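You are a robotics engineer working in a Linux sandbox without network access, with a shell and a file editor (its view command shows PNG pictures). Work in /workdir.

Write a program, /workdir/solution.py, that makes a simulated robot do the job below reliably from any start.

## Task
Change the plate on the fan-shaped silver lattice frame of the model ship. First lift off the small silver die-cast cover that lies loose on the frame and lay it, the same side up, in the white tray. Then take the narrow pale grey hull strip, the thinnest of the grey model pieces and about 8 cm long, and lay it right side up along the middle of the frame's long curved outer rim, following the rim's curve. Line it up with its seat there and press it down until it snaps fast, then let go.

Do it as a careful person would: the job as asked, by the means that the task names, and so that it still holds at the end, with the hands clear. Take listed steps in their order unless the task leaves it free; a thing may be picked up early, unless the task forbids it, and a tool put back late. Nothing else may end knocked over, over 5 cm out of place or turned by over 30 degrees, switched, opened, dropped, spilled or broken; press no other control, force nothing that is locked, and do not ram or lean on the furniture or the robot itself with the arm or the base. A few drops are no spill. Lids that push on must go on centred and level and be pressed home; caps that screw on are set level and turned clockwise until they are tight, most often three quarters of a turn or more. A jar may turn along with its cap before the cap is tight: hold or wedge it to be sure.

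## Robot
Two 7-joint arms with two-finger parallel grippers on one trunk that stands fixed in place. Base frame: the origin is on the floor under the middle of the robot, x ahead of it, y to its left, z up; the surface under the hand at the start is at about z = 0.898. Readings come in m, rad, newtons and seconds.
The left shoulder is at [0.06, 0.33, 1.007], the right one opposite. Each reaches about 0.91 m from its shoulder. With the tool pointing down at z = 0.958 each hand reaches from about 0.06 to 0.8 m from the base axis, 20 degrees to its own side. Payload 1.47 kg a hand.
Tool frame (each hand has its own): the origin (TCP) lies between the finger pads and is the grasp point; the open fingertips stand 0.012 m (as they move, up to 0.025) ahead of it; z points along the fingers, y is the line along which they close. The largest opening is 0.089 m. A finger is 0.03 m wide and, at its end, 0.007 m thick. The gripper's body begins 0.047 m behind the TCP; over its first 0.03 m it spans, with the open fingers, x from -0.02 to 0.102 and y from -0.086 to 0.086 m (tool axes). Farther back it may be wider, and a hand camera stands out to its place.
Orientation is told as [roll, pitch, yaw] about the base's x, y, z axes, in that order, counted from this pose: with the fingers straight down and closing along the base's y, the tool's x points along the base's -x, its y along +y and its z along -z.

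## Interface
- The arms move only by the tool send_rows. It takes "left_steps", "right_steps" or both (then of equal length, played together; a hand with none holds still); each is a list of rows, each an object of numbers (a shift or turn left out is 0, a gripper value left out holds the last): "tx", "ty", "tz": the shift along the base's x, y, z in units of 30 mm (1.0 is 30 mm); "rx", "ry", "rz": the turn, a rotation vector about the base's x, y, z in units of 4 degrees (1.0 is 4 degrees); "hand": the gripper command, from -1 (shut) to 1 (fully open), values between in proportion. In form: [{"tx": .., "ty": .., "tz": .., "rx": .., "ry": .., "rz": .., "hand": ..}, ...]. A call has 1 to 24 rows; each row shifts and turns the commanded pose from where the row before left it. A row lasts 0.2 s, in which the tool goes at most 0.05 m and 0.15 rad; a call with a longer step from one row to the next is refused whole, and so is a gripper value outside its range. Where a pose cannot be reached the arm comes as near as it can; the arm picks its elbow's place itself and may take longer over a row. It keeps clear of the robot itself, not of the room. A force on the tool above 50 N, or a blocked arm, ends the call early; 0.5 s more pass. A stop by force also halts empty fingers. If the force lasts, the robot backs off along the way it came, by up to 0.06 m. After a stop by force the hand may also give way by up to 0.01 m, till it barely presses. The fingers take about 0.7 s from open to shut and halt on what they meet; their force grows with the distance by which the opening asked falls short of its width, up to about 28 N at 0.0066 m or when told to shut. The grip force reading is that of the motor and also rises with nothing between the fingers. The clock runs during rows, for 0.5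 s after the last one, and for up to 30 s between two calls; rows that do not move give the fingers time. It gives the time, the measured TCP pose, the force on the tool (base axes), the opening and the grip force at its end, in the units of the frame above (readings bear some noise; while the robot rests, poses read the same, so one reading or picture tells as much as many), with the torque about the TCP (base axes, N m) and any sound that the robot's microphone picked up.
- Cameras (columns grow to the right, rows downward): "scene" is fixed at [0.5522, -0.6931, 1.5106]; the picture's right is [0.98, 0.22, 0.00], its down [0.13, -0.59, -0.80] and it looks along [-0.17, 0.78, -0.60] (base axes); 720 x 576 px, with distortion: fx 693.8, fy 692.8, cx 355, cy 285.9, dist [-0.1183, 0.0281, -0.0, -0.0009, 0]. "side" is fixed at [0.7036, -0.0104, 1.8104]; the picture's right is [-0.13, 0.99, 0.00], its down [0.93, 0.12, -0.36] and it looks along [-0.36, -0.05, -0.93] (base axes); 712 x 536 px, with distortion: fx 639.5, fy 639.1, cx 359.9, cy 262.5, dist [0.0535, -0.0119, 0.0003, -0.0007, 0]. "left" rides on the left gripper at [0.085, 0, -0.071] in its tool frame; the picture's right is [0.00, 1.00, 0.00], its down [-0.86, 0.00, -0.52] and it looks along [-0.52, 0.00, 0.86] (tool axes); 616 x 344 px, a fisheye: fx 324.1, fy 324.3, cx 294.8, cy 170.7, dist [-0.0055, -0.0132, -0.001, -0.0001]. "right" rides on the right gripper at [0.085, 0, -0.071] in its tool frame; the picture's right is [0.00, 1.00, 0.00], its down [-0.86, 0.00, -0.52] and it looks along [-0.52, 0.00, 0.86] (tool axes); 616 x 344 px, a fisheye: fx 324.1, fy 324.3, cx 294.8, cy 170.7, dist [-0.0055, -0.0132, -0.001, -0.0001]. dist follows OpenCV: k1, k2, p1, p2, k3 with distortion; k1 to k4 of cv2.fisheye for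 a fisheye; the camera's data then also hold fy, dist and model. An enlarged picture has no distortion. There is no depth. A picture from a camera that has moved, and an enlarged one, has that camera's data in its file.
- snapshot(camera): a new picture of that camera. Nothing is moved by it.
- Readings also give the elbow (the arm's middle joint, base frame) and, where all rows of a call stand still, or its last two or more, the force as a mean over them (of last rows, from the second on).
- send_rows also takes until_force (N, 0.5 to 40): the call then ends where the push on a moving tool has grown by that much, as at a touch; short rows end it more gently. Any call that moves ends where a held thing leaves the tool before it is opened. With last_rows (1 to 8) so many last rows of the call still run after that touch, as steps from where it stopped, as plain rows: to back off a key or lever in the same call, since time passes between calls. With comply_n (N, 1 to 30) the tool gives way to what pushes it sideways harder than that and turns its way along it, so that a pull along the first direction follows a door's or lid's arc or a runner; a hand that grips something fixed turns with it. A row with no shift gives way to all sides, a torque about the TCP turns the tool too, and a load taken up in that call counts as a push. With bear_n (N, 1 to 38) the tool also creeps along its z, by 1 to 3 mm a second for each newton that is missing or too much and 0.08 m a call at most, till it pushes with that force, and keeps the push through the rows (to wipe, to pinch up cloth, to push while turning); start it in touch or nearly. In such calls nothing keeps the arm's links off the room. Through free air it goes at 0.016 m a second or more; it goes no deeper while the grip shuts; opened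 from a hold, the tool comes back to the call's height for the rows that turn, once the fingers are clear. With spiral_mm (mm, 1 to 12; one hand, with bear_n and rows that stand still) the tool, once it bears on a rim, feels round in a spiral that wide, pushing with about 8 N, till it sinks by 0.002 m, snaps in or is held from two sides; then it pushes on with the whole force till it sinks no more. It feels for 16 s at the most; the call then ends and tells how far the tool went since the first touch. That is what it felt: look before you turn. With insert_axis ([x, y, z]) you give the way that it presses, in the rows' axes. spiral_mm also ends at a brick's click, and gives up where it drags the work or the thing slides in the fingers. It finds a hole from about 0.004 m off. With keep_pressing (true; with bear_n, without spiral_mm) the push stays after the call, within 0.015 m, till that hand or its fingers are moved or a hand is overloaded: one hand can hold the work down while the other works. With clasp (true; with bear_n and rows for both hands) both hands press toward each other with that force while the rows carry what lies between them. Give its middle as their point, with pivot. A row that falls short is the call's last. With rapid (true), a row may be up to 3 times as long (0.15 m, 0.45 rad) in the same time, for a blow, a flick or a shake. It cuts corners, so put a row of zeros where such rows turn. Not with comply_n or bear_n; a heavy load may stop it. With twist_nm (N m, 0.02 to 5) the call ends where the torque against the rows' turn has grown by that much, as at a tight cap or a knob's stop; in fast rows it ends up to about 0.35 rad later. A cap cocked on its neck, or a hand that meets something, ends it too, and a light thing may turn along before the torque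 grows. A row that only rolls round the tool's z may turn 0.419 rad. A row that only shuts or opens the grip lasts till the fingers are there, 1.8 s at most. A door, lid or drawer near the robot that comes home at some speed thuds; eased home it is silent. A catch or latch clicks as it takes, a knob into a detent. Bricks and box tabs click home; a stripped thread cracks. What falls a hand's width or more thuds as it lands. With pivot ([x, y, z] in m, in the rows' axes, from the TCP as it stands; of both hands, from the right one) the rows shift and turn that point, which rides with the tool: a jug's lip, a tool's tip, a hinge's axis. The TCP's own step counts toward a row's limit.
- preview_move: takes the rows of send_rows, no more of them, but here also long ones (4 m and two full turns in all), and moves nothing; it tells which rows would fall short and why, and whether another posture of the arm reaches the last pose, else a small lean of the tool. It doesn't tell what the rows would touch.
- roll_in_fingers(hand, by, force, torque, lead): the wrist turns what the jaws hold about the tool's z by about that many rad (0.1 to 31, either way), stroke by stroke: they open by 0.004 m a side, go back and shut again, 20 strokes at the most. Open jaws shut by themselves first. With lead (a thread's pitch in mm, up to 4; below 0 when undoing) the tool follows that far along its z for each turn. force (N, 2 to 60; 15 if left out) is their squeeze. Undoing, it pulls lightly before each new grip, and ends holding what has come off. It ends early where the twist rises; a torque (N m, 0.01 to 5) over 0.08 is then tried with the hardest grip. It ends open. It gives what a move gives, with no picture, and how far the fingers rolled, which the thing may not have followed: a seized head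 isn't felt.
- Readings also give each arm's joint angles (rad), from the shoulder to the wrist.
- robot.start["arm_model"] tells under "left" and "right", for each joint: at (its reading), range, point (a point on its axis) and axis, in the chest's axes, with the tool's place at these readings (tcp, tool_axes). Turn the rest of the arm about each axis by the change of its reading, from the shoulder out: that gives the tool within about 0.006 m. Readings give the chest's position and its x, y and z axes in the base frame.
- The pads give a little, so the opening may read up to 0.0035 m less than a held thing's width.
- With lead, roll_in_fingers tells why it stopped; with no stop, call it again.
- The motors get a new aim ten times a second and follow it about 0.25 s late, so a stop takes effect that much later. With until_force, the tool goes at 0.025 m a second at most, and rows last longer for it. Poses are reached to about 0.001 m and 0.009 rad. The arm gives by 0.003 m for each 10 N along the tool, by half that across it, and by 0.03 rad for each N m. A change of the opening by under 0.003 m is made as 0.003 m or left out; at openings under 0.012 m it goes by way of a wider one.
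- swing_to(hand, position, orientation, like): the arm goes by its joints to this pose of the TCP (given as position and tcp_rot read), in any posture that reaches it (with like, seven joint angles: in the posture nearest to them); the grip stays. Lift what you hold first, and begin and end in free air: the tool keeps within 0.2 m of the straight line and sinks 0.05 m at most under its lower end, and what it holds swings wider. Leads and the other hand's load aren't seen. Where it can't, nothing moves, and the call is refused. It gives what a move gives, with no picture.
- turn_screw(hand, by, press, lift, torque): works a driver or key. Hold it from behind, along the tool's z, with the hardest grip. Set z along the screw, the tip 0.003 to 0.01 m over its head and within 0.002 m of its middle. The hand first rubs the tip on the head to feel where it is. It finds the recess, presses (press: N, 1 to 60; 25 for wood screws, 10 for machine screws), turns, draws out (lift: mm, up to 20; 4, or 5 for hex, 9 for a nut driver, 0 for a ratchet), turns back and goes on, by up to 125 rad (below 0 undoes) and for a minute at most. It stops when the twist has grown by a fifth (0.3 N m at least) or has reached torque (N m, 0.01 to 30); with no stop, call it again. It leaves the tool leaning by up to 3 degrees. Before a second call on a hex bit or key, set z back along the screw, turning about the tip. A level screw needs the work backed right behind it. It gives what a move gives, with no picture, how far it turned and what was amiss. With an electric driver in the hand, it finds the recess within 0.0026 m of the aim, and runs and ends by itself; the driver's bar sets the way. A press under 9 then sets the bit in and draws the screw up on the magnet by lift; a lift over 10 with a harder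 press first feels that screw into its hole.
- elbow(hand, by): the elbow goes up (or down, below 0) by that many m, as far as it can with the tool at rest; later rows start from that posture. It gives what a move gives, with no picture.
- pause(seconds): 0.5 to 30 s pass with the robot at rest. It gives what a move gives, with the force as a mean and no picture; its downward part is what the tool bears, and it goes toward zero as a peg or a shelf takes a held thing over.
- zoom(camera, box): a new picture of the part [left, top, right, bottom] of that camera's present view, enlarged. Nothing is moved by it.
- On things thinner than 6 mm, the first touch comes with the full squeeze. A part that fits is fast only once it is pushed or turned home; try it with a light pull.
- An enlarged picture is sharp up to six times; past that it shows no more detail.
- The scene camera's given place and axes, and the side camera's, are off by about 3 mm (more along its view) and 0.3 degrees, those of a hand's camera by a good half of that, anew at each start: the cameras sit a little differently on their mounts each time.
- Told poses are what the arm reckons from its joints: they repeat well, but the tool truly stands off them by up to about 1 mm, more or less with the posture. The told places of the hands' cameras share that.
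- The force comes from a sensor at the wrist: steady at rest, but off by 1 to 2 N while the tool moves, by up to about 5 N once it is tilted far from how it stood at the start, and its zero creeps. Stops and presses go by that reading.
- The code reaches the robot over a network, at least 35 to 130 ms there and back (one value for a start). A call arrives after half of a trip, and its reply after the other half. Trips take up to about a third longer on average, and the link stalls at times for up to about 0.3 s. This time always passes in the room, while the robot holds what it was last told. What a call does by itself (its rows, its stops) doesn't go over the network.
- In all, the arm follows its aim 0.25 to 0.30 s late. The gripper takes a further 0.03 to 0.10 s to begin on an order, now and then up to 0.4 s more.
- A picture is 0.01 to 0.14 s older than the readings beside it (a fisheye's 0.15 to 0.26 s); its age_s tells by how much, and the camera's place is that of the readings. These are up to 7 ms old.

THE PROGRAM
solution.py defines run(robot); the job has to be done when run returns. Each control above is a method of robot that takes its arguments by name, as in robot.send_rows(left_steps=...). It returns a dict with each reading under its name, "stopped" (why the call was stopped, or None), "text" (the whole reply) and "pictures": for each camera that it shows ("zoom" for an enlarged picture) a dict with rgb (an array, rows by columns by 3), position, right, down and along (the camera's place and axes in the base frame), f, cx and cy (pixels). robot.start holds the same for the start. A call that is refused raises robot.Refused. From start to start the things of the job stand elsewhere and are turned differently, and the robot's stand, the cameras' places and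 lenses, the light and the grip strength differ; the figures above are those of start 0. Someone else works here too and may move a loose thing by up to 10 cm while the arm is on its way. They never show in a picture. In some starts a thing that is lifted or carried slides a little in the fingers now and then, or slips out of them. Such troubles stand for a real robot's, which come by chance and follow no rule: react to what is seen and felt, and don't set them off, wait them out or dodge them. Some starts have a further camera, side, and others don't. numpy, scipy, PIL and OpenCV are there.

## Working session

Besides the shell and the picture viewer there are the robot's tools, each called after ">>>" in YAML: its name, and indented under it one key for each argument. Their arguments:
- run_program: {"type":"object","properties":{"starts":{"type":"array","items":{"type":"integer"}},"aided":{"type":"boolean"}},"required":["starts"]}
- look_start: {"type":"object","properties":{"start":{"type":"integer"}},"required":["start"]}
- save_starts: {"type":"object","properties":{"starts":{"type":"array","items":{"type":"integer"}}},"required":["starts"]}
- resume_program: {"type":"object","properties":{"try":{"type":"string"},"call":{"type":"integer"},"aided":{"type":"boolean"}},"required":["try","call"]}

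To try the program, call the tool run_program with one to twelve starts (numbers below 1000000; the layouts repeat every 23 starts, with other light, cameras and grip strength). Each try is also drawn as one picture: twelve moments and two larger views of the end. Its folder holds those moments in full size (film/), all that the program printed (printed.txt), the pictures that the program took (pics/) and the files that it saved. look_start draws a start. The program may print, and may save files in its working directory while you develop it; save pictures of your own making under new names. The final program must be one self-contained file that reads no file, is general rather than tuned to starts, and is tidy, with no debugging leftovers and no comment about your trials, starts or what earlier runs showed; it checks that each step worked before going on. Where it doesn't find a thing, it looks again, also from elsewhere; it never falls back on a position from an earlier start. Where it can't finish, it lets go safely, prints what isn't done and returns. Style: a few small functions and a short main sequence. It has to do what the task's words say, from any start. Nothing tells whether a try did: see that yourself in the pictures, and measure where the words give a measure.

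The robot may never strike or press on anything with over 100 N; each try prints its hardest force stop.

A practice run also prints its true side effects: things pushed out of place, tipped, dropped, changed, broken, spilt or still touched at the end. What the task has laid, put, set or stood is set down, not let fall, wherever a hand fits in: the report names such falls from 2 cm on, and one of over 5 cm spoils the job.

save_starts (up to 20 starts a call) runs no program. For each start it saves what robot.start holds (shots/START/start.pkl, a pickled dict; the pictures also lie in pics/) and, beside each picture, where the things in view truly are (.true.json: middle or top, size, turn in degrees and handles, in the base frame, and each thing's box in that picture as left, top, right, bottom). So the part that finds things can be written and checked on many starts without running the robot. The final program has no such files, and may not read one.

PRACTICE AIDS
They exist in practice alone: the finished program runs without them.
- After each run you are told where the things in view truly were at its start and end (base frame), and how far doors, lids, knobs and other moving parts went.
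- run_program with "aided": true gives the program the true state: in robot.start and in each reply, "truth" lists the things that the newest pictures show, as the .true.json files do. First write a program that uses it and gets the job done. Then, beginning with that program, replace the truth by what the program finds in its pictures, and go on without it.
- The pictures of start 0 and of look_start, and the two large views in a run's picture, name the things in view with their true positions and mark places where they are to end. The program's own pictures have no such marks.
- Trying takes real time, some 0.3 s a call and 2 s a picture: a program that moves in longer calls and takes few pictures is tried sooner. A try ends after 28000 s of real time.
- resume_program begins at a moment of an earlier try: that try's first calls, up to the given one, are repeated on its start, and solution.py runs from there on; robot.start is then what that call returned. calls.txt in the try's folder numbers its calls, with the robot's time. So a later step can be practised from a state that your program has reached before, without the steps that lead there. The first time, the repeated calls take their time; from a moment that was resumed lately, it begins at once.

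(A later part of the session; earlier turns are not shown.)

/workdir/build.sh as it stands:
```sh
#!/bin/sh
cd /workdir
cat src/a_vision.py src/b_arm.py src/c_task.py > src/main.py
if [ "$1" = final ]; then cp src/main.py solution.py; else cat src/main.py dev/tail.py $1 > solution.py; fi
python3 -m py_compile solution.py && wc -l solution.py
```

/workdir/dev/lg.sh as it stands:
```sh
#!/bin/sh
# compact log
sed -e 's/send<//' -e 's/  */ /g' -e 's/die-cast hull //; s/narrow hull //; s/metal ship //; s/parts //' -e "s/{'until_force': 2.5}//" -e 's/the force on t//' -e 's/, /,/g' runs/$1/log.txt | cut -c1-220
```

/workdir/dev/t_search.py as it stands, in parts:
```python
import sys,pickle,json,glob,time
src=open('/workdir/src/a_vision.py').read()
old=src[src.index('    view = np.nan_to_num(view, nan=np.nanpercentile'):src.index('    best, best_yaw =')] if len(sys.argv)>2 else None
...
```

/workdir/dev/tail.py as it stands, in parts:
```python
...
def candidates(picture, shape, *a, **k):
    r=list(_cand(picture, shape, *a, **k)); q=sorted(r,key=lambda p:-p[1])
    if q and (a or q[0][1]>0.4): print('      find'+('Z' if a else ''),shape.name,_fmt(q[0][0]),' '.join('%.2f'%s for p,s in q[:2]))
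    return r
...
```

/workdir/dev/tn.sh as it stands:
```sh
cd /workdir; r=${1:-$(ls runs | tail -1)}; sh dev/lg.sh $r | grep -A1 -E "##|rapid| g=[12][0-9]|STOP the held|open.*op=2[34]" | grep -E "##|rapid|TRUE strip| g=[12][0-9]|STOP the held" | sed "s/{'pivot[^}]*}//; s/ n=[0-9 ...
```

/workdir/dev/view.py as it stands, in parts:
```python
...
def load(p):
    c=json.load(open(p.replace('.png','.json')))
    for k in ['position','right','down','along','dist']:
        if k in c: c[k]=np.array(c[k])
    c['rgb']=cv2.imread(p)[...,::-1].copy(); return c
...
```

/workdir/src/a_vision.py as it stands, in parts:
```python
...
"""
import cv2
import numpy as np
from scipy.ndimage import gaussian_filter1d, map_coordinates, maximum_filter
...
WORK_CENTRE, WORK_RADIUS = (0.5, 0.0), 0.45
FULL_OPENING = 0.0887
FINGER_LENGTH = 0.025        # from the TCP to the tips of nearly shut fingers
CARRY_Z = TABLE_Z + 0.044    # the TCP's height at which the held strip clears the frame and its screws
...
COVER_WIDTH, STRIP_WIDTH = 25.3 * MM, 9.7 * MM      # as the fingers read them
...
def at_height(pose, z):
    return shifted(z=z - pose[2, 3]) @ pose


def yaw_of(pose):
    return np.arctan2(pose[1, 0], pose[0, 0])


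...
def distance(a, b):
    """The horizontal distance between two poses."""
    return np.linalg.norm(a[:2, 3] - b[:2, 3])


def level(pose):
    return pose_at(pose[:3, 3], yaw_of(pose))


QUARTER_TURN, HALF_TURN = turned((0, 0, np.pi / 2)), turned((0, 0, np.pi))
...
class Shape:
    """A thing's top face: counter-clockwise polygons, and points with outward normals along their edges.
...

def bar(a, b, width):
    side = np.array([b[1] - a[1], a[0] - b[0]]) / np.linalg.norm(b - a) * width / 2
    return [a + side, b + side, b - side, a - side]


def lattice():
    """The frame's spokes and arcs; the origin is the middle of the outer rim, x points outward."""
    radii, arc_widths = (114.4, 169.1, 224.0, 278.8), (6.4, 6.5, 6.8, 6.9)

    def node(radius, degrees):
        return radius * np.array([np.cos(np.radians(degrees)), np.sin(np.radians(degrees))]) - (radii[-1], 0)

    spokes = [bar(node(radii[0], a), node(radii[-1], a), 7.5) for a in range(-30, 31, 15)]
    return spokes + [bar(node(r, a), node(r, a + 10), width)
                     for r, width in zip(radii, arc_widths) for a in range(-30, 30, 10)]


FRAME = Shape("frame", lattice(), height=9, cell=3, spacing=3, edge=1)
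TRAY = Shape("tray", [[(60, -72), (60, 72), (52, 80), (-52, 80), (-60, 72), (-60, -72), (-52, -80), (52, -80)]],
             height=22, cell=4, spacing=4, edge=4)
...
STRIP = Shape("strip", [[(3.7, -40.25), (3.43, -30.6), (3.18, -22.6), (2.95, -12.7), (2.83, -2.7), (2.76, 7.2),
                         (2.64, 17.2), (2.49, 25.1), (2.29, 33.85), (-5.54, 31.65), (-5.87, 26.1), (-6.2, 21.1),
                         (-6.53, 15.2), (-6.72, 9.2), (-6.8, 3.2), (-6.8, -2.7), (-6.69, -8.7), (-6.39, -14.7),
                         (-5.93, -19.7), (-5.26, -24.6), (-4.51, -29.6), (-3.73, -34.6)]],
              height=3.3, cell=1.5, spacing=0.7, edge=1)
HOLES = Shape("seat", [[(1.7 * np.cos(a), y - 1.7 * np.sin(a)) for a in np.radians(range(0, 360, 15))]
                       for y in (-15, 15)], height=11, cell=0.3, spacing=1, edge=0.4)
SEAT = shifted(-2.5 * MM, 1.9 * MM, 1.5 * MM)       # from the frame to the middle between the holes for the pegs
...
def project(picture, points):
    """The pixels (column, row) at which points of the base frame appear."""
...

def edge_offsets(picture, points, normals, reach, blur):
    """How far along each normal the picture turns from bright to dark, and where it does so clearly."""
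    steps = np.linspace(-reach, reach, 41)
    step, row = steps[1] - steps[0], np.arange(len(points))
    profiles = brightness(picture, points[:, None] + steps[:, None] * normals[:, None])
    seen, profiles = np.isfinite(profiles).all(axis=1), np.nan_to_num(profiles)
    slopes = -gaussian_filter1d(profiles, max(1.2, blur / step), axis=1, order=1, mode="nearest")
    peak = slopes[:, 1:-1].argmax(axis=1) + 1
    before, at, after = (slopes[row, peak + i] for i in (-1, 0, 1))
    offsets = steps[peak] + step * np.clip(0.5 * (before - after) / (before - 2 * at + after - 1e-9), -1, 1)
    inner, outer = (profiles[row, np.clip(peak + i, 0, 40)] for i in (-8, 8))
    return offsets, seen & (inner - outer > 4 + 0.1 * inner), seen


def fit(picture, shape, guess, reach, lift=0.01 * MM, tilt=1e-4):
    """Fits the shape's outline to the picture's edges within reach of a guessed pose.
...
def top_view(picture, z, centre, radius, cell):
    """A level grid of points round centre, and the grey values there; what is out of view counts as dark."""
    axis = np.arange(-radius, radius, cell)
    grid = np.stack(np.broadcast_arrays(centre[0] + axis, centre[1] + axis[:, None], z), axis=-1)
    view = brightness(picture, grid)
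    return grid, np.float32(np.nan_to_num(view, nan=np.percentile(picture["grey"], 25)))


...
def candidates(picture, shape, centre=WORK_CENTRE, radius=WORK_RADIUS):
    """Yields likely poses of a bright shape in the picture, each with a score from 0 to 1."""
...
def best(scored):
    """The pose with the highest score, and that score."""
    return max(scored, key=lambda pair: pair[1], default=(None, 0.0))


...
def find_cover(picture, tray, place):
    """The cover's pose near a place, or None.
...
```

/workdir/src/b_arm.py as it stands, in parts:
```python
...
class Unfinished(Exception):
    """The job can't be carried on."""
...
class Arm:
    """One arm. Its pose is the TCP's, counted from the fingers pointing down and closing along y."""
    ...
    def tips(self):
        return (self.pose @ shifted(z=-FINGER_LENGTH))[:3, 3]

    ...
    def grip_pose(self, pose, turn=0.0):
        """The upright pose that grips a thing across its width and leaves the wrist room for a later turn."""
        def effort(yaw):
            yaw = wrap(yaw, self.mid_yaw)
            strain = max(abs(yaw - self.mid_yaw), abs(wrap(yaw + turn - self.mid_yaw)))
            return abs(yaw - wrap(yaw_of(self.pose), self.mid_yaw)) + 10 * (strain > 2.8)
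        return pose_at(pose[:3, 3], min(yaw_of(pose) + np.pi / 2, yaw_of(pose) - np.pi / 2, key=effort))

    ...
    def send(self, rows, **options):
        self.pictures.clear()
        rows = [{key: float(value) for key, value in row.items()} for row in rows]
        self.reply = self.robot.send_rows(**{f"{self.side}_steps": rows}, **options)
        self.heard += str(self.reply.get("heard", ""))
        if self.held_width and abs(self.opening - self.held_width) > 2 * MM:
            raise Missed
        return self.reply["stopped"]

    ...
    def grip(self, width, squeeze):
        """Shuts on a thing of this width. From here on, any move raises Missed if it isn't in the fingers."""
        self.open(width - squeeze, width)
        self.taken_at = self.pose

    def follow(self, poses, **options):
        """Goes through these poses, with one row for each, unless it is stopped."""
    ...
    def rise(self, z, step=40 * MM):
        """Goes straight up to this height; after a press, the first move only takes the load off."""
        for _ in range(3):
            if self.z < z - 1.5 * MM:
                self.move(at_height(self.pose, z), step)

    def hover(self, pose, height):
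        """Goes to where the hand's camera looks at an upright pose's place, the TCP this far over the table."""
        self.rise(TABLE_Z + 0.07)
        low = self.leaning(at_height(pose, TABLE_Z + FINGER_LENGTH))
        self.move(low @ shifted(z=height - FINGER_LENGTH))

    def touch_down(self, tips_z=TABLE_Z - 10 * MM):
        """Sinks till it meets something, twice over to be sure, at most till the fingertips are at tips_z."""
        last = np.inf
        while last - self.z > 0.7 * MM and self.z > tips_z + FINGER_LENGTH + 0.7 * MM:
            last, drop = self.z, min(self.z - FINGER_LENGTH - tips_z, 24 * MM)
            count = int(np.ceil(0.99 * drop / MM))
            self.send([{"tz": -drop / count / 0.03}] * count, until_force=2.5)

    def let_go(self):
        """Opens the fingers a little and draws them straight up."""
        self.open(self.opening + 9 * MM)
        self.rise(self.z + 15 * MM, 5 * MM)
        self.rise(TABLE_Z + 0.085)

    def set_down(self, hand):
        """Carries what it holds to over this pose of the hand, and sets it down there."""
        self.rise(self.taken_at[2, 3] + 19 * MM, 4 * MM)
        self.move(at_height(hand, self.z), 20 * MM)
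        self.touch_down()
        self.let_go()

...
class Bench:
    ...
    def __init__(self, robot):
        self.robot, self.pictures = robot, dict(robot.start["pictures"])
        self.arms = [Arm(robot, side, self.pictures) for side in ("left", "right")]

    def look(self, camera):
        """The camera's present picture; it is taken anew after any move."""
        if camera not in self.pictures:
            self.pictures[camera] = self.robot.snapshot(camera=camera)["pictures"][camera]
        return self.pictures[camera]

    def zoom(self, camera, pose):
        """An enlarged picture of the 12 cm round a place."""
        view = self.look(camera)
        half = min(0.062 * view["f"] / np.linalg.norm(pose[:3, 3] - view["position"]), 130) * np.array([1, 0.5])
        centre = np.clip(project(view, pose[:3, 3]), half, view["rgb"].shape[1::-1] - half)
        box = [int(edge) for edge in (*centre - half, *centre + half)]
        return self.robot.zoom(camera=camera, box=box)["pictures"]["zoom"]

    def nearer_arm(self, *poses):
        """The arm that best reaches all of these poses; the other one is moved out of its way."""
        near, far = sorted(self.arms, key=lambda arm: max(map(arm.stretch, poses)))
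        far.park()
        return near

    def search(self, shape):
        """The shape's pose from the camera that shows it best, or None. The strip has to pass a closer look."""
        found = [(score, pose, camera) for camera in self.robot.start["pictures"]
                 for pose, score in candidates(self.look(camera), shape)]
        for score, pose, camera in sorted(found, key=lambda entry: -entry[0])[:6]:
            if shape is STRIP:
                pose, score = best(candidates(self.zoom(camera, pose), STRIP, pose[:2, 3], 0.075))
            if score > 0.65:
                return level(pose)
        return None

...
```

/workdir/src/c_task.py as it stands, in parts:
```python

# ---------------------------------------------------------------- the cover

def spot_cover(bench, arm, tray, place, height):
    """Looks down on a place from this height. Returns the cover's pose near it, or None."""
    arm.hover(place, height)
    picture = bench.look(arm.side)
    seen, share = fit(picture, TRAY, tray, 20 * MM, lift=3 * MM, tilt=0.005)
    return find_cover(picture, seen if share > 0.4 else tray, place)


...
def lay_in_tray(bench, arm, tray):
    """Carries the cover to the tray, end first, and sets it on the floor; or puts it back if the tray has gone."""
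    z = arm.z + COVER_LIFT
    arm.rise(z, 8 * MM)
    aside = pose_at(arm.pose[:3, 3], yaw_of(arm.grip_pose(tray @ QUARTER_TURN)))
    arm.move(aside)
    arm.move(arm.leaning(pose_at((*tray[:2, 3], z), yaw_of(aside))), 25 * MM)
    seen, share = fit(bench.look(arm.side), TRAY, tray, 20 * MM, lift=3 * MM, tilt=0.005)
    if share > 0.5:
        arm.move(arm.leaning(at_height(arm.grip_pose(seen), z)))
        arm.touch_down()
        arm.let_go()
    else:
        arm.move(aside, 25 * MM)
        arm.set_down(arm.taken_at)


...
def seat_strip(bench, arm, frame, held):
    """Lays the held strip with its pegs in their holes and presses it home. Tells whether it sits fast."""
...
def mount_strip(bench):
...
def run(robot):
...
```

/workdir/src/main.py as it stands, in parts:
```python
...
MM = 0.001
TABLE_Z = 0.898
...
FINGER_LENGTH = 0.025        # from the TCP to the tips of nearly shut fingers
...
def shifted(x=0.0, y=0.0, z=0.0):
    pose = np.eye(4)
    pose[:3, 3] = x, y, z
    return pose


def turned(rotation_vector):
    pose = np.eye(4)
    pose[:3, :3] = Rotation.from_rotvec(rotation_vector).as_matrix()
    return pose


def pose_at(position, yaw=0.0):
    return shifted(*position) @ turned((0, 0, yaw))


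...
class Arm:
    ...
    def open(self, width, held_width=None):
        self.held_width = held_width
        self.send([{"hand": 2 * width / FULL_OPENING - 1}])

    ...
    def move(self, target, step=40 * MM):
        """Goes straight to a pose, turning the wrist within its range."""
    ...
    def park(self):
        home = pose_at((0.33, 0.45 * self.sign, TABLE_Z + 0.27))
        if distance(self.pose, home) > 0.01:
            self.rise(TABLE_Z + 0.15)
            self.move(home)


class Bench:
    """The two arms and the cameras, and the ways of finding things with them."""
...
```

>>> resume_program:
  try: "046_start32"
  call: 57
  aided: true

```text
start 32: the program ran to its end; ended at 388 s after 175 calls; force stops 0; side effects: spine strip tipped; tweezers was pushed out of place; picture: runs/047_start32/film.png
truly, at the start (base frame, m): die-cast hull cover middle [0.48, -0.101, 0.912], turned -90.0 degrees; parts tray top [0.67, -0.05, 0.903], turned -90.0 degrees; metal ship frame middle [0.449, -0.1, 0.903], turned -90.0 degrees; narrow hull strip middle [0.399, 0.148, 0.899], turned -90.0 degrees; strip of black tape middle [0.599, -0.211, 0.9], turned -90.0 degrees; tweezers middle [0.646, 0.08, 0.905], turned -21.0 degrees; tweezers leg middle [0.641, 0.088, 0.905], turned to -0.0 degrees (shut 0.0, open 5.0); phone middle [0.645, 0.243, 0.906], turned -96.0 degrees; cable clip middle [0.607, 0.355, 0.906], turned -62.0 degrees; nipper handle middle [0.661, -0.227, 0.904], turned to -0.0 degrees (shut 0.0, open 16.0); parts tray middle [0.67, -0.05, 0.91], turned -90.0 degrees; measuring cup middle [0.714, 0.11, 0.916], turned -90.0 degrees; computer mouse middle [0.661, -0.337, 0.918], turned -78.0 degrees; wooden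 stick middle [0.723, 0.127, 0.911], turned 141.0 degrees; sprue nippers middle [0.707, -0.23, 0.904], turned -106.0 degrees; long screwdriver middle [0.693, 0.146, 0.904], turned 156.0 degrees
truly, at the end (base frame, m): die-cast hull cover middle [0.669, -0.045, 0.909], turned -92.0 degrees; parts tray top [0.67, -0.05, 0.903], turned -90.0 degrees; metal ship frame middle [0.449, -0.1, 0.903], turned -90.0 degrees; narrow hull strip middle [0.59, 0.104, 0.901], turned -100.0 degrees; remote number 9 key middle [0.701, 0.16, 0.917], slid to -0.0 (shut 0.0, open 0.001); measuring cup middle [0.714, 0.11, 0.916], turned -90.0 degrees; remote number 8 key middle [0.704, 0.17, 0.917], slid to -0.0 (shut 0.0, open 0.001); remote number 6 key middle [0.711, 0.157, 0.917], slid to -0.0 (shut 0.0, open 0.001); remote number 7 key middle [0.707, 0.181, 0.917], slid to -0.0 (shut 0.0, open 0.001); wooden stick middle [0.723, 0.127, 0.911], turned 141.0 degrees; remote number 5 key middle [0.714, 0.167, 0.917], slid to -0.0 (shut 0.0, open 0.001); remote number 3 key middle [0.721, 0.154, 0.917], slid to -0.0 (shut 0.0, open 0.001); remote number 4 key middle [0.717, 0.177, 0.917], slid to -0.0 (shut 0.0, open 0.001); remote number 2 key middle [0.724, 0.164, 0.917], slid to -0.0 (shut 0.0, open 0.001); phone middle [0.645, 0.243, 0.906], turned -96.0 degrees; remote channel down key middle [0.733, 0.149, 0.917], slid to -0.0 (shut 0.0, open 0.001)
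truly, parts that move: tweezers leg turns from 0 (shut) to 5 (open) degrees: -0 at the start, -0 to -0 on the way, -0 at the end; nipper handle turns from 0 (shut) to 16 (open) degrees: -0 at the start, -0 to -0 on the way, -0 at the end; torch button slides from 0 (shut) to 2 (open) mm: -0 at the start, -0 to -0 on the way, -0 at the end; work light key slides from 0 (shut) to 1 (open) mm: -0 at the start, -0 to -0 on the way, -0 at the end; camera record key slides from 0 (shut) to 1 (open) mm: -0 at the start, -0 to -0 on the way, -0 at the end; starboard frame screw turns from 0 (shut) to 3240 (open) degrees: 0 at the start, 0 to 0 on the way, 0 at the end; port frame screw turns from 0 (shut) to 3240 (open) degrees: 0 at the start, 0 to 0 on the way, 0 at the end; remote number 6 key slides from 0 (shut) to 1 (open) mm: -0 at the start, -0 to -0 on the way, -0 at the end
slips 4
```

```bash
cd /workdir && r=$(ls runs | tail -1); grep '##' runs/$r/log.txt; tail -3 runs/$r/printed.txt
```

```text
## pegs z=1.5, grip 25.2, lift 28.1, wait 28.1, pitch 28.1, wait 28.1, back 28.1, ([0.405, 0.142, 0.899], 84.0, 178): ([0.402, 0.142, 0.899], 85.0, 178) -> ([0.405, 0.142, 0.899], 84.0, 178)
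## pegs z=1.5, grip 28.1, lift 28.1, wait 28.1, pitch 28.1, wait 28.1, back 28.1, ([0.407, 0.139, 0.899], 85.0, 178): ([0.405, 0.142, 0.899], 84.0, 178) -> ([0.407, 0.139, 0.899], 85.0, 178)
## lip z=0.8, grip 0.5, lift 0.0, wait 0.0, pitch 0.0, wait 0.0, back 0.0, ([0.595, 0.126, 0.901], -95.0, 178): ([0.407, 0.139, 0.899], 85.0, 178) -> ([0.595, 0.126, 0.901], -95.0, 178)
## lip z=3.6, grip 0.0, lift 0.0, wait 0.0, pitch 0.0, wait 0.0, back 0.0, ([0.592, 0.127, 0.901], -98.0, 178): ([0.595, 0.126, 0.901], -95.0, 178) -> ([0.595, 0.126, 0.901], -96.0, 178)
## peglip z=4.6, grip 4.1, lift 4.1, wait 4.1, pitch 4.1, wait 4.1, back 4.1, ([0.595, 0.126, 0.901], -98.0, 178): ([0.595, 0.126, 0.901], -96.0, 178) -> ([0.594, 0.126, 0.901], -98.0, 178)
## peglip z=4.8, grip 3.6, lift 3.6, wait 3.6, pitch 3.6, wait 3.6, back 3.6, ([0.594, 0.126, 0.901], -100.0, 178): ([0.594, 0.126, 0.901], -98.0, 178) -> ([0.593, 0.126, 0.901], -95.0, 178)
## plain z=2.7, grip 9.1, lift 9.1, wait 9.1, pitch 8.9, wait 8.9, back 6.0 ESC, ([0.594, 0.117, 0.901], -101.0, 178): ([0.593, 0.126, 0.901], -95.0, 178) -> ([0.594, 0.117, 0.901], -100.0, 178)
## plain z=2.8, grip 9.1, lift 9.1, wait 8.9, pitch 6.0 ESC, wait 6.0, back 6.0, ([0.592, 0.108, 0.901], -106.0, 178): ([0.594, 0.117, 0.901], -100.0, 178) -> ([0.59, 0.104, 0.901], -100.0, 178)
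slips 4
```

```bash
cd /workdir && sh dev/lg.sh 040_start34 | grep -E "TRUE strip|g=[12][0-9]|left the tool" | sed 's/; the comm.*//; s/rot=.*op=/op=/' | cut -c1-130 | sed -n 5,70p; python3 - <<'EOF'
import json,glob
for s in sorted(glob.glob('/workdir/shots/*'),key=lambda p:int(p.split('/')[-1])):
    n=int(s.split('/')[-1])
    if n>22: continue
    d={}
    for f in glob.glob(s+'/pics/*.true.json'):
        j=json.load(open(f))
        for t in (j if isinstance(j,list) else j.get('things',j)):
            d.setdefault(t['name'],t)
    print(n,[(d[k].get('centre',d[k].get('top'))[:2],d[k]['yaw']) for k in ('metal ship frame','narrow hull strip','parts tray') if k in d])
EOF
```

```text
 16 30.4 R move n=12 p=[669.8,-51.2,960.8] op=25.2 g=28 
 18 33.5 R move n=12 p=[668.1,-47.8,960.8] op=25.2 g=28 
 19 38.9 R touch_down n=24  p=[668.0,-47.9,937.3] op=25.2 g=28 
 20 41.3 R touch_down n=24  p=[667.9,-47.9,931.2] op=25.2 g=28 STOP  
 21 42.6 R touch_down n=19  p=[667.9,-47.9,931.2] op=25.2 g=28 STOP  
 57 91.3 R open n=1 p=[400.3,152.0,922.2] op=9.6 g=18 
 TRUE strip ([0.401,0.148,0.899],-91.0,0)
 58 92.9 R move n=5 p=[400.0,151.6,942.0] op=9.6 g=19 
 TRUE strip ([0.401,0.148,0.919],-91.0,0)
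 59 95.3 R move n=17 p=[426.0,-27.5,942.0] op=6.4 g=0 STOP the held thing left the tool
 TRUE strip ([0.431,0.064,0.899],-86.0,178)
 90 134.4 R open n=1 p=[433.7,65.1,922.4] op=8.8 g=18 
 TRUE strip ([0.433,0.064,0.899],-86.0,178)
 91 136.0 R move n=5 p=[432.9,65.2,941.6] op=8.8 g=18 
 TRUE strip ([0.432,0.065,0.918],-86.0,178)
 92 140.3 R move n=23 p=[442.4,-123.4,941.3] op=5.2 g=0 STOP the held thing left the tool
 TRUE strip ([0.44,-0.073,0.904],163.0,167)
0 [([0.42, -0.1], -90.0), ([0.349, 0.148], -90.0), ([0.62, -0.05], -90.0)]
1 [([0.482, -0.05], -90.0), ([0.449, 0.198], -90.0), ([0.72, 0.0], -90.0)]
2 [([0.39, -0.192], -90.0), ([0.399, 0.148], -90.0), ([0.67, -0.05], -90.0)]
3 [([0.48, -0.1], -90.0), ([0.449, 0.148], -90.0), ([0.72, -0.05], -90.0)]
4 [([0.39, -0.16], -90.0), ([0.399, 0.198], -90.0), ([0.67, 0.0], -90.0)]
5 [([0.465, -0.05], -90.0), ([0.399, 0.198], -90.0), ([0.67, 0.0], -90.0)]
6 [([0.472, -0.1], -90.0), ([0.399, 0.148], -90.0), ([0.67, -0.05], -90.0)]
7 [([0.288, -0.15], -90.0), ([0.349, 0.098], -90.0), ([0.62, -0.1], -90.0)]
8 [([0.39, 0.003], -90.0), ([0.399, 0.198], -90.0), ([0.67, 0.0], -90.0)]
9 [([0.449, -0.1], -90.0), ([0.399, 0.148], -90.0), ([0.67, -0.05], -90.0)]
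10 [([0.427, -0.05], -90.0), ([0.399, 0.198], -90.0), ([0.67, 0.0], -90.0)]
11 [([0.39, -0.168], -90.0), ([0.399, 0.148], -90.0), ([0.67, -0.05], -90.0)]
```

```bash
cd /workdir && cat > dev/x_reach.py <<'EOF'

CORNER = shifted(x=15 * MM, z=-FINGER_LENGTH)
def _run(robot):
    bench=Bench(robot); arm=bench.arms[0]; bench.arms[1].park()
    arm.move(pose_at((0.38,0.15,TABLE_Z+0.12),np.pi/2)@turned((0,1.15,0)))
    def prev(target):
        a,b=arm.pose,target
        turn = Rotation.from_matrix(b[:3, :3] @ a[:3, :3].T).as_rotvec(degrees=True)
        row=dict(zip(("tx", "ty", "tz", "rx", "ry", "rz"), map(float,[*(b - a)[:3, 3] / 0.03/8, *turn / 4/8])))
        return robot.r.preview_move(left_steps=[row]*8)['text']
    for x,y in ((0.23,-0.07),(0.28,-0.05),(0.33,-0.12),(0.33,0.08),(0.43,0.03),(0.43,-0.13),(0.54,0.09),(0.34,-0.01)):
        for off in (0,22,45):
            t=pose_at((x,y,TABLE_Z+0.004),np.radians(90+off))@turned((0,np.radians(66),0))@np.linalg.inv(CORNER)
            print('##',x,y,off,prev(t)[:260].replace('\n',' '))
EOF
./build.sh dev/x_reach.py
```

```text
733 solution.py
```

>>> run_program:
  starts: [7]
  aided: true

```text
start 7: the program ran to its end; ended at 8 s after 26 calls; force stops 0; side effects: none; picture: runs/048_start7/film.png
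truly, at the start (base frame, m): die-cast hull cover middle [0.319, -0.151, 0.912], turned -90.0 degrees; parts tray top [0.62, -0.1, 0.903], turned -90.0 degrees; metal ship frame middle [0.288, -0.15, 0.903], turned -90.0 degrees; starboard frame screw middle [0.207, -0.194, 0.913], turned to -0.0 degrees (shut 0.0, open 3240.0); narrow hull strip middle [0.349, 0.098, 0.899], turned -90.0 degrees; strip of black tape middle [0.549, -0.261, 0.9], turned -90.0 degrees; port frame screw middle [0.207, -0.106, 0.913], turned to -0.0 degrees (shut 0.0, open 3240.0); nipper handle middle [0.611, -0.277, 0.904], turned to -0.0 degrees (shut 0.0, open 16.0); computer mouse middle [0.611, -0.387, 0.918], turned -78.0 degrees; tweezers leg middle [0.591, 0.038, 0.905], turned to -0.0 degrees (shut 0.0, open 5.0); tweezers middle [0.596, 0.03, 0.905], turned -21.0 degrees; phone middle [0.595, 0.193, 0.906], turned -96.0 degrees; window insert middle [0.599, -0.452, 0.901], turned -19.0 degrees; sprue nippers middle [0.657, -0.28, 0.904], turned -106.0 degrees; window insert middle [0.609, -0.453, 0.901], turned -7.0 degrees; model holder stand middle [0.56, -0.542, 0.93], turned -90.0 degrees
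truly, at the end (base frame, m): die-cast hull cover middle [0.319, -0.151, 0.912], turned -90.0 degrees; parts tray top [0.62, -0.1, 0.903], turned -90.0 degrees; metal ship frame middle [0.288, -0.15, 0.903], turned -90.0 degrees; narrow hull strip middle [0.349, 0.098, 0.899], turned -90.0 degrees; phone middle [0.595, 0.193, 0.906], turned -96.0 degrees; cable clip middle [0.557, 0.305, 0.906], turned -62.0 degrees; tweezers leg middle [0.591, 0.038, 0.905], turned to -0.0 degrees (shut 0.0, open 5.0); tweezers middle [0.596, 0.03, 0.905], turned -21.0 degrees; remote number 9 key middle [0.651, 0.11, 0.917], slid to -0.0 (shut 0.0, open 0.001); remote number 8 key middle [0.654, 0.12, 0.917], slid to -0.0 (shut 0.0, open 0.001); remote number 7 key middle [0.657, 0.131, 0.917], slid to -0.0 (shut 0.0, open 0.001); remote number 6 key middle [0.661, 0.107, 0.917], slid to -0.0 (shut 0.0, open 0.001); remote number 5 key middle [0.664, 0.117, 0.917], slid to -0.0 (shut 0.0, open 0.001); remote number 4 key middle [0.667, 0.127, 0.917], slid to -0.0 (shut 0.0, open 0.001); remote number 3 key middle [0.671, 0.104, 0.917], slid to -0.0 (shut 0.0, open 0.001); remote number 2 key middle [0.674, 0.114, 0.917], slid to -0.0 (shut 0.0, open 0.001)
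truly, parts that move: starboard frame screw turns from 0 (shut) to 3240 (open) degrees: -0 at the start, -0 to -0 on the way, -0 at the end; port frame screw turns from 0 (shut) to 3240 (open) degrees: -0 at the start, -0 to -0 on the way, -0 at the end; nipper handle turns from 0 (shut) to 16 (open) degrees: -0 at the start, -0 to -0 on the way, -0 at the end; tweezers leg turns from 0 (shut) to 5 (open) degrees: -0 at the start, -0 to -0 on the way, -0 at the end; remote number 9 key slides from 0 (shut) to 1 (open) mm: -0 at the start, -0 to -0 on the way, -0 at the end; remote number 8 key slides from 0 (shut) to 1 (open) mm: -0 at the start, -0 to -0 on the way, -0 at the end; remote number 7 key slides from 0 (shut) to 1 (open) mm: -0 at the start, -0 to -0 on the way, -0 at the end; remote number 6 key slides from 0 (shut) to 1 (open) mm: -0 at the start, -0 to -0 on the way, -0 at the end
slips 0
```

```bash
cd /workdir && r=$(ls runs | tail -1); grep '##' runs/$r/log.txt | cut -c1-200; tail -3 runs/$r/printed.txt
```

```text
## 0.23 -0.07 0 every row is in reach
## 0.23 -0.07 22 every row is in reach
## 0.23 -0.07 45 every row is in reach
## 0.28 -0.05 0 every row is in reach
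## 0.28 -0.05 22 every row is in reach
## 0.28 -0.05 45 every row is in reach
## 0.33 -0.12 0 every row is in reach
## 0.33 -0.12 22 every row is in reach
## 0.33 -0.12 45 every row is in reach
## 0.33 0.08 0 every row is in reach
## 0.33 0.08 22 every row is in reach
## 0.33 0.08 45 every row is in reach
## 0.43 0.03 0 every row is in reach
## 0.43 0.03 22 every row is in reach
## 0.43 0.03 45 every row is in reach
## 0.43 -0.13 0 every row is in reach
## 0.43 -0.13 22 every row is in reach
## 0.43 -0.13 45 every row is in reach
## 0.54 0.09 0 every row is in reach
## 0.54 0.09 22 every row is in reach
## 0.54 0.09 45 every row is in reach
## 0.34 -0.01 0 every row is in reach
## 0.34 -0.01 22 every row is in reach
## 0.34 -0.01 45 every row is in reach
slips 0
```

```bash
cd /workdir && rm -rf src_v2 && cp -r src src_v2 && python3 - <<'EOF'
import re
def sub(path, a, b, n=1):
    s=open(path).read(); assert s.count(a)>=1, (path,a); open(path,'w').write(s.replace(a,b) if n==0 else s.replace(a,b,n))
V,A,T='src/a_vision.py','src/b_arm.py','src/c_task.py'
sub(V,'''HOLES = Shape(''','''UPTURNED = Shape("strip", [STRIP.polygons[0][::-1] * (1, -1) / MM], height=2.5, cell=1.5, spacing=0.7, edge=1)
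HOLES = Shape(''')
sub(V,'''def edge_offsets(''','''def blanked(picture, frame):
    """The picture with the frame cut out, as its bars look much like the strip."""
    mask = np.zeros(picture["rgb"].shape[:2], np.uint8)
    margins = np.array(list(product((-1.5, 1.5), (-1.5, 1.5), (-9, 2)))) * MM
    for polygon in FRAME.polygons:
        corners = (np.c_[polygon, np.zeros(4)][:, None] + margins).reshape(-1, 3) @ frame[:3, :3].T + frame[:3, 3]
        cv2.fillConvexPoly(mask, cv2.convexHull(np.int32(project(picture, corners).clip(-1e4, 1e4).round())), 1)
    return {**picture, "grey": np.where(mask, np.nan, picture["rgb"].mean(axis=2))}


def edge_offsets(''')
sub(V,'np.percentile(picture["grey"], 25)','np.nanpercentile(picture["grey"], 25)')
sub(V,'import cv2\n','from itertools import product\n\nimport cv2\n')

sub(A,'''        if self.held_width and abs(self.opening - self.held_width) > 2 * MM:
            raise Missed
''','''        if self.held_width and (abs(self.opening - self.held_width) > 2 * MM
                                or "left the tool" in str(self.reply["stopped"])):
            raise Missed
''')
s=open(A).read()
i=s.index('    def search(self, shape):'); j=s.index('# ---------------------------------------------------------------- the cover')
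s=s[:i]+'''    def confirm(self, camera, shape, pose):
        """A known pose as this camera now shows it, and whether it does show the shape there."""
        seen, share = fit(self.look(camera), shape, pose, 20 * MM, lift=4 * MM, tilt=0.005)
        return (seen, True) if share > 0.5 else (pose, False)

    def search(self, shape):
        """The shape's pose from the camera that shows it best, or None."""
        pose, score = best(found for camera in self.cameras for found in candidates(self.look(camera), shape))
        return level(pose) if score > 0.65 else None

    def locate(self, shape, search=None):
        """Searches for the shape, if need be again with the arms out of the way and from other places."""
        search, places = search or (lambda: self.search(shape)), [None, *LOOKOUTS]
        while (pose := search()) is None:
            if not places:
                raise Unfinished(f"the {shape.name} is nowhere to be seen")
            for arm in self.arms:
                arm.park()
            if place := places.pop(0):
                view = pose_at((*place, TABLE_Z + 0.22))
                self.nearer_arm(view).move(view)
        return pose


'''+s[j:]
open(A,'w').write(s)
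sub(A,'''        self.arms = [Arm(''','''        self.cameras = list(self.pictures)
        self.arms = [Arm(''')
sub(V,'''FULL_OPENING =''','''LOOKOUTS = (0.4, 0.05), (0.55, -0.1), (0.4, 0.25), (0.3, -0.15)      # where a hand goes to search from
FULL_OPENING =''')
sub(A,'''    picture = bench.look(arm.side)
    seen, share = fit(picture, TRAY, tray, 20 * MM, lift=3 * MM, tilt=0.005)
    return find_cover(picture, seen if share > 0.4 else tray, place)
''','''    picture = bench.look(arm.side)
    seen, share = fit(picture, TRAY, tray, 20 * MM, lift=3 * MM, tilt=0.005)
    return find_cover(picture, seen if share > 0.4 else tray, place)
''') if 'def spot_cover' in open(A).read() else None
EOF
grep -n "^def \|^# ---\|^class " src/b_arm.py src/c_task.py
```

```text
src/b_arm.py:3:# ---------------------------------------------------------------- the robot
src/b_arm.py:5:class Unfinished(Exception):
src/b_arm.py:9:class Missed(Exception):
src/b_arm.py:13:class Arm:
src/b_arm.py:145:class Bench:
src/c_task.py:3:# ---------------------------------------------------------------- the cover
src/c_task.py:5:def spot_cover(bench, arm, tray, place, height):
src/c_task.py:13:def locate_cover(bench, arm, tray, place):
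src/c_task.py:24:def lies_in_tray(cover, tray):
src/c_task.py:29:def pick_cover(bench, arm, tray, cover):
src/c_task.py:43:def lay_in_tray(bench, arm, tray):
src/c_task.py:60:def move_cover(bench):
src/c_task.py:77:# ---------------------------------------------------------------- the strip
src/c_task.py:79:def grip_spot(strip, frame):
src/c_task.py:92:def pick_strip(bench, arm, strip, frame):
src/c_task.py:114:def sight_seat(bench, arm, frame, held):
src/c_task.py:137:def strip_on_seat(bench, arm, frame):
src/c_task.py:145:def work_in(arm):
src/c_task.py:158:def press_home(arm, above):
src/c_task.py:169:def seat_strip(bench, arm, frame, held):
src/c_task.py:182:def mount_strip(bench):
src/c_task.py:203:def run(robot):Traceback (most recent call last):
  File "<stdin>", line 28, in <module>
ValueError: substring not found
```

```bash
cd /workdir && python3 - <<'EOF'
def sub(path, a, b):
    s=open(path).read(); assert s.count(a)==1, (path,a,s.count(a)); open(path,'w').write(s.replace(a,b))
V,A,T='src/a_vision.py','src/b_arm.py','src/c_task.py'
s=open(A).read()
i=s.index('    def search(self, shape):')
s=s[:i]+'''    def confirm(self, camera, shape, pose):
        """A known pose as this camera now shows it, and whether it does show the shape there."""
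        seen, share = fit(self.look(camera), shape, pose, 20 * MM, lift=4 * MM, tilt=0.005)
        return (seen, True) if share > 0.5 else (pose, False)

    def search(self, shape):
        """The shape's pose from the camera that shows it best, or None."""
        pose, score = best(found for camera in self.cameras for found in candidates(self.look(camera), shape))
        return level(pose) if score > 0.65 else None

    def locate(self, shape, search=None):
        """Searches for the shape, if need be again with the arms out of the way and from other places."""
        search, places = search or (lambda: self.search(shape)), [None, *LOOKOUTS]
        while (pose := search()) is None:
            if not places:
                raise Unfinished(f"the {shape.name} is nowhere to be seen")
            for arm in self.arms:
                arm.park()
            if place := places.pop(0):
                view = pose_at((*place, TABLE_Z + 0.22))
                self.nearer_arm(view).move(view)
        return pose
'''
open(A,'w').write(s)
sub(A,'''        self.arms = [Arm(''','''        self.cameras = list(self.pictures)
        self.arms = [Arm(''')
sub(V,'''FULL_OPENING =''','''LOOKOUTS = (0.4, 0.05), (0.55, -0.1), (0.4, 0.25), (0.3, -0.15)      # where a hand goes to search from
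FULL_OPENING =''')
s=open(T).read()
i=s.index('# ---------------------------------------------------------------- the strip')
s=s[:i]+'''# ---------------------------------------------------------------- the strip

def spot_strip(bench, camera, frame, place):
    """Takes a closer look round a place. Returns the strip's pose there, or None, and the outline that it shows."""
    picture = bench.zoom(camera, place)
    found, score = best(((pose, shape), score) for view in (picture, blanked(picture, frame))
                        for shape in (STRIP, UPTURNED) for pose, score in candidates(view, shape, place[:2, 3], 0.075))
    return found if score > 0.65 else (None, None)


def search_strip(bench, frame):
    """The strip's pose at the likeliest place that passes a closer look, or None."""
    frames = {camera: bench.confirm(camera, FRAME, frame)[0] for camera in bench.cameras}
    places = [(score, place, camera) for camera in bench.cameras
              for place, score in candidates(blanked(bench.look(camera), frames[camera]), STRIP)]
    for _, place, camera in sorted(places, key=lambda entry: -entry[0])[:6]:
        strip, _ = spot_strip(bench, camera, frames[camera], place)
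        if strip is not None:
            return level(strip)
    return None


def grip_spot(strip, frame):
    """Where to grip the strip, and whether it lies clear of the frame.

    On the frame, that is where the fingers reach the table between the bars or, failing that, the raised end.
    """
    middle = level(strip) @ shifted(x=-2 * MM)
    bars = (FRAME.points @ frame[:3, :3].T + frame[:3, 3] - middle[:3, 3]) @ middle[:3, :2]
    free = [along for along in np.arange(-8, 9) * 3 * MM if np.abs(bars - (0, along)).max(axis=1).min() > 18 * MM]
    support = np.median([y for x, y in bars if abs(x) < 5 * MM and abs(y) < 37 * MM] or [0])
    along = min(free, key=abs, default=np.clip(support + np.copysign(12 * MM, support), -27 * MM, 27 * MM))
    return middle @ shifted(y=along), len(free) == 17


def pick_strip(bench, arm, strip, frame):
    """Checks the strip's place from close by and grips it by its long edges, as deep as the fingers go.

    Returns its pose in the hand and its outline, or None twice if it didn't lie flat on the table.
    """
    turn = yaw_of(frame) - yaw_of(strip)
    arm.open(24 * MM)
    arm.hover(arm.grip_pose(strip, turn), 0.058)
    frame, _ = bench.confirm(arm.side, FRAME, frame)
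    seen, shape = spot_strip(bench, arm.side, frame, strip)
    if seen is None or distance(seen, strip) > 25 * MM:
        raise Missed
    spot, clear = grip_spot(seen, frame)
    if not clear:
        arm.open(16 * MM)
    arm.move(at_height(arm.grip_pose(spot, turn), TABLE_Z + FINGER_LENGTH + 20 * MM), 10 * MM)
    arm.touch_down()
    arm.send([{"tz": -0.6 * MM / 0.03}])
    arm.grip(STRIP_WIDTH, 3.7 * MM)
    return (np.linalg.inv(arm.pose) @ seen, shape) if clear and arm.tips[2] < TABLE_Z + 2 * MM else (None, None)


def pitched(place, along, height, degrees):
    """The hand's pose, pitched with its camera up, with the fingers' lower corner so many mm along and over a place."""
    corner = at_height(place, TABLE_Z + height * MM) @ shifted(x=along * MM)
    return corner @ turned((0, np.radians(degrees), 0)) @ shifted(x=-15 * MM, z=FINGER_LENGTH)


def turn_over(bench, arm, frame, home):
    """Turns the held, upturned strip end over end and lays it at home.

    Only a deep grip holds it for that, so it is first rested across two spokes and taken by its overhanging end.
    """
    side = np.sign((home - frame)[:3, 3] @ frame[:3, 1])
    rest = level(frame @ shifted(x=-RADII[-1] * MM) @ turned((0, 0, side * np.radians(22.5))) @ shifted(x=144 * MM)
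                 @ turned((0, 0, side * np.pi / 2)) @ shifted(x=10 * MM))
    arm.set_down(arm.grip_pose(rest @ QUARTER_TURN))
    arm = bench.nearer_arm(home)
    arm.open(20 * MM)
    arm.move(pitched(rest, 22, 60, 66))
    arm.move(pitched(rest, 22, 5, 66), 8 * MM)
    arm.grip(8.5 * MM, 3 * MM)
    arm.move(pitched(rest, 22, 15, 66), 4 * MM)
    place = pose_at(home[:3, 3], yaw_of(frame) + side * np.pi / 2)
    arm.move(pitched(place, 30, 15, 66), 20 * MM)
    swing = [(30, 15 - a / 7 + 64 * np.sin(np.radians(a)), 66 - a) for a in range(8, 113, 8)]
    arm.follow([pitched(place, *way) for way in [*swing, *np.linspace(swing[-1], (-40, 10, -8), 12)[1:]]])
    arm.let_go()


def sight_seat(bench, arm, frame, held):
    """Holds the strip over a dark cell beside its seat, and measures it and the seat's holes in one picture.

    Returns the frame's pose and the hand's pose that puts the pegs over the holes, or None twice.
    """
    arm.rise(CARRY_Z, 4 * MM)
    for _ in range(4):
        view = level(frame @ shifted(x=-31 * MM) @ SEAT @ np.linalg.inv(held))
        arm.move(at_height(view, CARRY_Z), 20 * MM)
        seen, there = bench.confirm(arm.side, FRAME, frame)
        if there and distance(seen, frame) < 6 * MM:
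            picture = bench.zoom(arm.side, arm.pose @ held)
            holes, holes_share = fit(picture, HOLES, level(seen) @ SEAT, 2 * MM, lift=2 * MM)
            over_holes = arm.z - arm.taken_at[2, 3] + STRIP.height - HOLES.height
            strip, strip_share = fit(picture, STRIP, at_height(arm.pose @ held, holes[2, 3] + over_holes), 6 * MM)
            if holes_share > 0.6 and strip_share > 0.4:
                return seen, level(holes @ np.linalg.inv(strip) @ arm.pose)
        frame = seen if there else bench.search(FRAME)
        if frame is None:
            break
    return None, None


'''+s[s.index('def strip_on_seat'):s.index('def mount_strip')]+'''def mount_strip(bench):
    home = None
    for _ in range(16):
        frame = bench.locate(FRAME)
        strip = bench.locate(STRIP, lambda: search_strip(bench, frame))
        home = strip if home is None else home
        arm = bench.nearer_arm(strip, frame, home)
        try:
            held, shape = pick_strip(bench, arm, strip, frame)
            if held is None:
                arm.set_down(arm.grip_pose(home))
            elif shape is UPTURNED:
                turn_over(bench, arm, frame, home)
            elif seat_strip(bench, arm, frame, held):
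                return
        except Missed:
            for arm in bench.arms:
                if arm.held_width:
                    arm.let_go()
                    arm.open(FULL_OPENING)
                    arm.hover(level(arm.pose), 0.12)
        if arm.snapped:
            break
    raise Unfinished("the strip is not fast on the rim")


'''+s[s.index('def run(robot)'):]
open(T,'w').write(s)
sub(T,'''    picture = bench.look(arm.side)
    seen, share = fit(picture, TRAY, tray, 20 * MM, lift=3 * MM, tilt=0.005)
    return find_cover(picture, seen if share > 0.4 else tray, place)
''','''    return find_cover(bench.look(arm.side), bench.confirm(arm.side, TRAY, tray)[0], place)
''')
sub(T,'''    seen, share = fit(bench.look(arm.side), TRAY, tray, 20 * MM, lift=3 * MM, tilt=0.005)
    if share > 0.5:
''','''    seen, there = bench.confirm(arm.side, TRAY, tray)
    if there:
''')
sub(V,'''    radii, arc_widths = (114.4, 169.1, 224.0, 278.8), (6.4, 6.5, 6.8, 6.9)

''','')
s=open(V).read().replace('radii[','RADII[').replace('zip(radii, arc_widths)','zip(RADII, (6.4, 6.5, 6.8, 6.9))').replace('''def bar(a, b''','''RADII = 114.4, 169.1, 224.0, 278.8       # of the frame's arcs


def bar(a, b'''); open(V,'w').write(s)
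EOF
grep -h "fit tray" runs/03[3-9]*/log.txt runs/040*/log.txt runs/027*/log.txt | awk '{print $NF}' | sort | uniq -c | head -20; sed -n '/^def lattice/,/^FRAME/p' src/a_vision.py
```

```text
     10 0.00
      1 0.07
      1 0.09
      2 0.10
      1 0.13
      1 0.16
      1 0.26
      1 0.28
      1 0.29
      1 0.30
      1 0.31
      1 0.33
      1 0.36
      1 0.37
      1 0.44
      2 0.49
      1 0.51
      1 0.53
      1 0.54
      1 0.56
def lattice():
    """The frame's spokes and arcs; the origin is the middle of the outer rim, x points outward."""
    def node(radius, degrees):
        return radius * np.array([np.cos(np.radians(degrees)), np.sin(np.radians(degrees))]) - (RADII[-1], 0)

    spokes = [bar(node(RADII[0], a), node(RADII[-1], a), 7.5) for a in range(-30, 31, 15)]
    return spokes + [bar(node(r, a), node(r, a + 10), width)
                     for r, width in zip(RADII, (6.4, 6.5, 6.8, 6.9)) for a in range(-30, 30, 10)]


FRAME = Shape("frame", lattice(), height=9, cell=3, spacing=3, edge=1)
```

```bash
cd /workdir && python3 - <<'EOF'
def sub(path, a, b):
    s=open(path).read(); assert s.count(a)==1, (path,a,s.count(a)); open(path,'w').write(s.replace(a,b))
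T='src/c_task.py'
s=open(T).read()
i=s.index('def turn_over'); j=s.index('def sight_seat')
s=s[:i]+'''def rest_on_spokes(arm, frame, side):
    """Lays the held strip across the two outer spokes on one side. Returns its place; x points to its free end."""
    between = frame @ shifted(x=-RADII[-1] * MM) @ turned((0, 0, side * np.radians(22.5))) @ shifted(x=144 * MM)
    rest = level(between @ turned((0, 0, side * np.pi / 2)) @ shifted(x=10 * MM))
    arm.set_down(arm.grip_pose(rest @ QUARTER_TURN))
    return rest


def turn_over(arm, rest, place):
    """Takes the resting strip deep between the fingers, swings it end over end and draws it flat at a place."""
    arm.open(20 * MM)
    arm.move(pitched(rest, 22, 60, 66))
    arm.move(pitched(rest, 22, 5, 66), 8 * MM)
    arm.grip(8.5 * MM, 3 * MM)
    arm.move(pitched(rest, 22, 15, 66), 4 * MM)
    arm.move(pitched(place, 30, 15, 66), 20 * MM)
    swing = [(30, 15 - a / 7 + 64 * np.sin(np.radians(a)), 66 - a) for a in range(8, 113, 8)]
    arm.follow([pitched(place, *way) for way in [*swing, *np.linspace(swing[-1], (-40, 10, -8), 12)[1:]]])
    arm.let_go()


'''+s[j:]
open(T,'w').write(s)
sub(T,'''                turn_over(bench, arm, frame, home)
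''','''                side = np.sign((home - frame)[:3, 3] @ frame[:3, 1])
                rest = rest_on_spokes(arm, frame, side)
                arm = bench.nearer_arm(home)
                turn_over(arm, rest, pose_at(home[:3, 3], yaw_of(frame) + side * np.pi / 2))
''')
sub(T,'''            for arm in bench.arms:
                if arm.held_width:
                    arm.let_go()
                    arm.open(FULL_OPENING)
                    arm.hover(level(arm.pose), 0.12)
''','''            arm.let_go()
            arm.open(FULL_OPENING)
            arm.hover(level(arm.pose), 0.12)
''')
s=open('dev/tail.py').read()
s=s.replace("if q and (a or q[0][1]>0.4): print('      find'+('Z' if a else ''),shape.name,","if q and (a or q[0][1]>0.4): print('      find'+('Z' if a else '')+('b' if np.isnan(picture.get('grey',0)).any() else ''),'UPT' if shape is UPTURNED else shape.name,")
open('dev/tail.py','w').write(s)
EOF
cat > dev/x_mount.py <<'EOF'

import pickle
def _bench(robot):
    st=pickle.load(open('/workdir/shots/0/start.pkl','rb'))
    s=dict(robot.start); s['arm_model']=st['arm_model']; s['pictures']={k:None for k in ('scene','left','right')}
    robot.start=s
    b=Bench(robot); b.pictures.clear(); return b
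def _run(robot):
    bench=_bench(robot)
    try: mount_strip(bench)
    except Unfinished as t: print('Not done',t)
    for arm in bench.arms: arm.park()
    bench.look('scene')
EOF
./build.sh dev/x_mount.py
```

```text
798 solution.py
```

>>> resume_program:
  try: "046_start32"
  call: 57
  aided: true

```text
start 32: the program ran to its end; ended at 371 s after 179 calls; force stops 0; side effects: none; picture: runs/049_start32/film.png
truly, at the start (base frame, m): die-cast hull cover middle [0.48, -0.101, 0.912], turned -90.0 degrees; parts tray top [0.67, -0.05, 0.903], turned -90.0 degrees; metal ship frame middle [0.449, -0.1, 0.903], turned -90.0 degrees; narrow hull strip middle [0.399, 0.148, 0.899], turned -90.0 degrees; strip of black tape middle [0.599, -0.211, 0.9], turned -90.0 degrees; tweezers middle [0.646, 0.08, 0.905], turned -21.0 degrees; tweezers leg middle [0.641, 0.088, 0.905], turned to -0.0 degrees (shut 0.0, open 5.0); phone middle [0.645, 0.243, 0.906], turned -96.0 degrees; cable clip middle [0.607, 0.355, 0.906], turned -62.0 degrees; nipper handle middle [0.661, -0.227, 0.904], turned to -0.0 degrees (shut 0.0, open 16.0); parts tray middle [0.67, -0.05, 0.91], turned -90.0 degrees; measuring cup middle [0.714, 0.11, 0.916], turned -90.0 degrees; computer mouse middle [0.661, -0.337, 0.918], turned -78.0 degrees; wooden stick middle [0.723, 0.127, 0.911], turned 141.0 degrees; sprue nippers middle [0.707, -0.23, 0.904], turned -106.0 degrees; long screwdriver middle [0.693, 0.146, 0.904], turned 156.0 degrees
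truly, at the end (base frame, m): die-cast hull cover middle [0.669, -0.045, 0.909], turned -92.0 degrees; parts tray top [0.67, -0.05, 0.903], turned -90.0 degrees; metal ship frame middle [0.447, -0.1, 0.903], turned -90.0 degrees; bridge deck middle [0.398, 0.663, 0.907], turned -90.0 degrees; model holder stand middle [0.61, -0.492, 0.93], turned -90.0 degrees; pipette middle [0.593, 0.458, 0.905], turned 8.0 degrees; white charging plug middle [0.577, 0.519, 0.9], turned 180.0 degrees; work light key middle [0.623, 0.493, 0.936], slid to -0.0 (shut 0.0, open 0.001); mixing cup middle [0.631, 0.44, 0.92], turned -50.0 degrees; cable clip middle [0.607, 0.355, 0.906], turned -62.0 degrees; black pigment tub middle [0.584, -0.639, 0.922], turned -90.0 degrees; camera record key middle [0.633, 0.595, 0.949], slid to -0.0 (shut 0.0, open 0.001); pocket work light middle [0.643, 0.488, 0.915], turned -90.0 degrees; hand drill grip middle [0.647, -0.491, 0.914], turned -86.0 degrees; work light dimmer key middle [0.667, 0.493, 0.936], slid to -0.0 (shut 0.0, open 0.001); pink sanding stick middle [0.651, -0.435, 0.902], turned -28.0 degrees
truly, parts that move: tweezers leg turns from 0 (shut) to 5 (open) degrees: -0 at the start, -0 to -0 on the way, -0 at the end; nipper handle turns from 0 (shut) to 16 (open) degrees: -0 at the start, -0 to -0 on the way, -0 at the end; port frame screw turns from 0 (shut) to 3240 (open) degrees: 0 at the start, 0 to 0 on the way, 0 at the end; remote number 9 key slides from 0 (shut) to 1 (open) mm: -0 at the start, -0 to -0 on the way, -0 at the end; remote number 8 key slides from 0 (shut) to 1 (open) mm: -0 at the start, -0 to -0 on the way, -0 at the end; remote number 6 key slides from 0 (shut) to 1 (open) mm: -0 at the start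, -0 to -0 on the way, -0 at the end; remote number 7 key slides from 0 (shut) to 1 (open) mm: -0 at the start, -0 to -0 on the way, -0 at the end; remote number 5 key slides from 0 (shut) to 1 (open) mm: -0 at the start, -0 to -0 on the way, -0 at the end
slips 4
```

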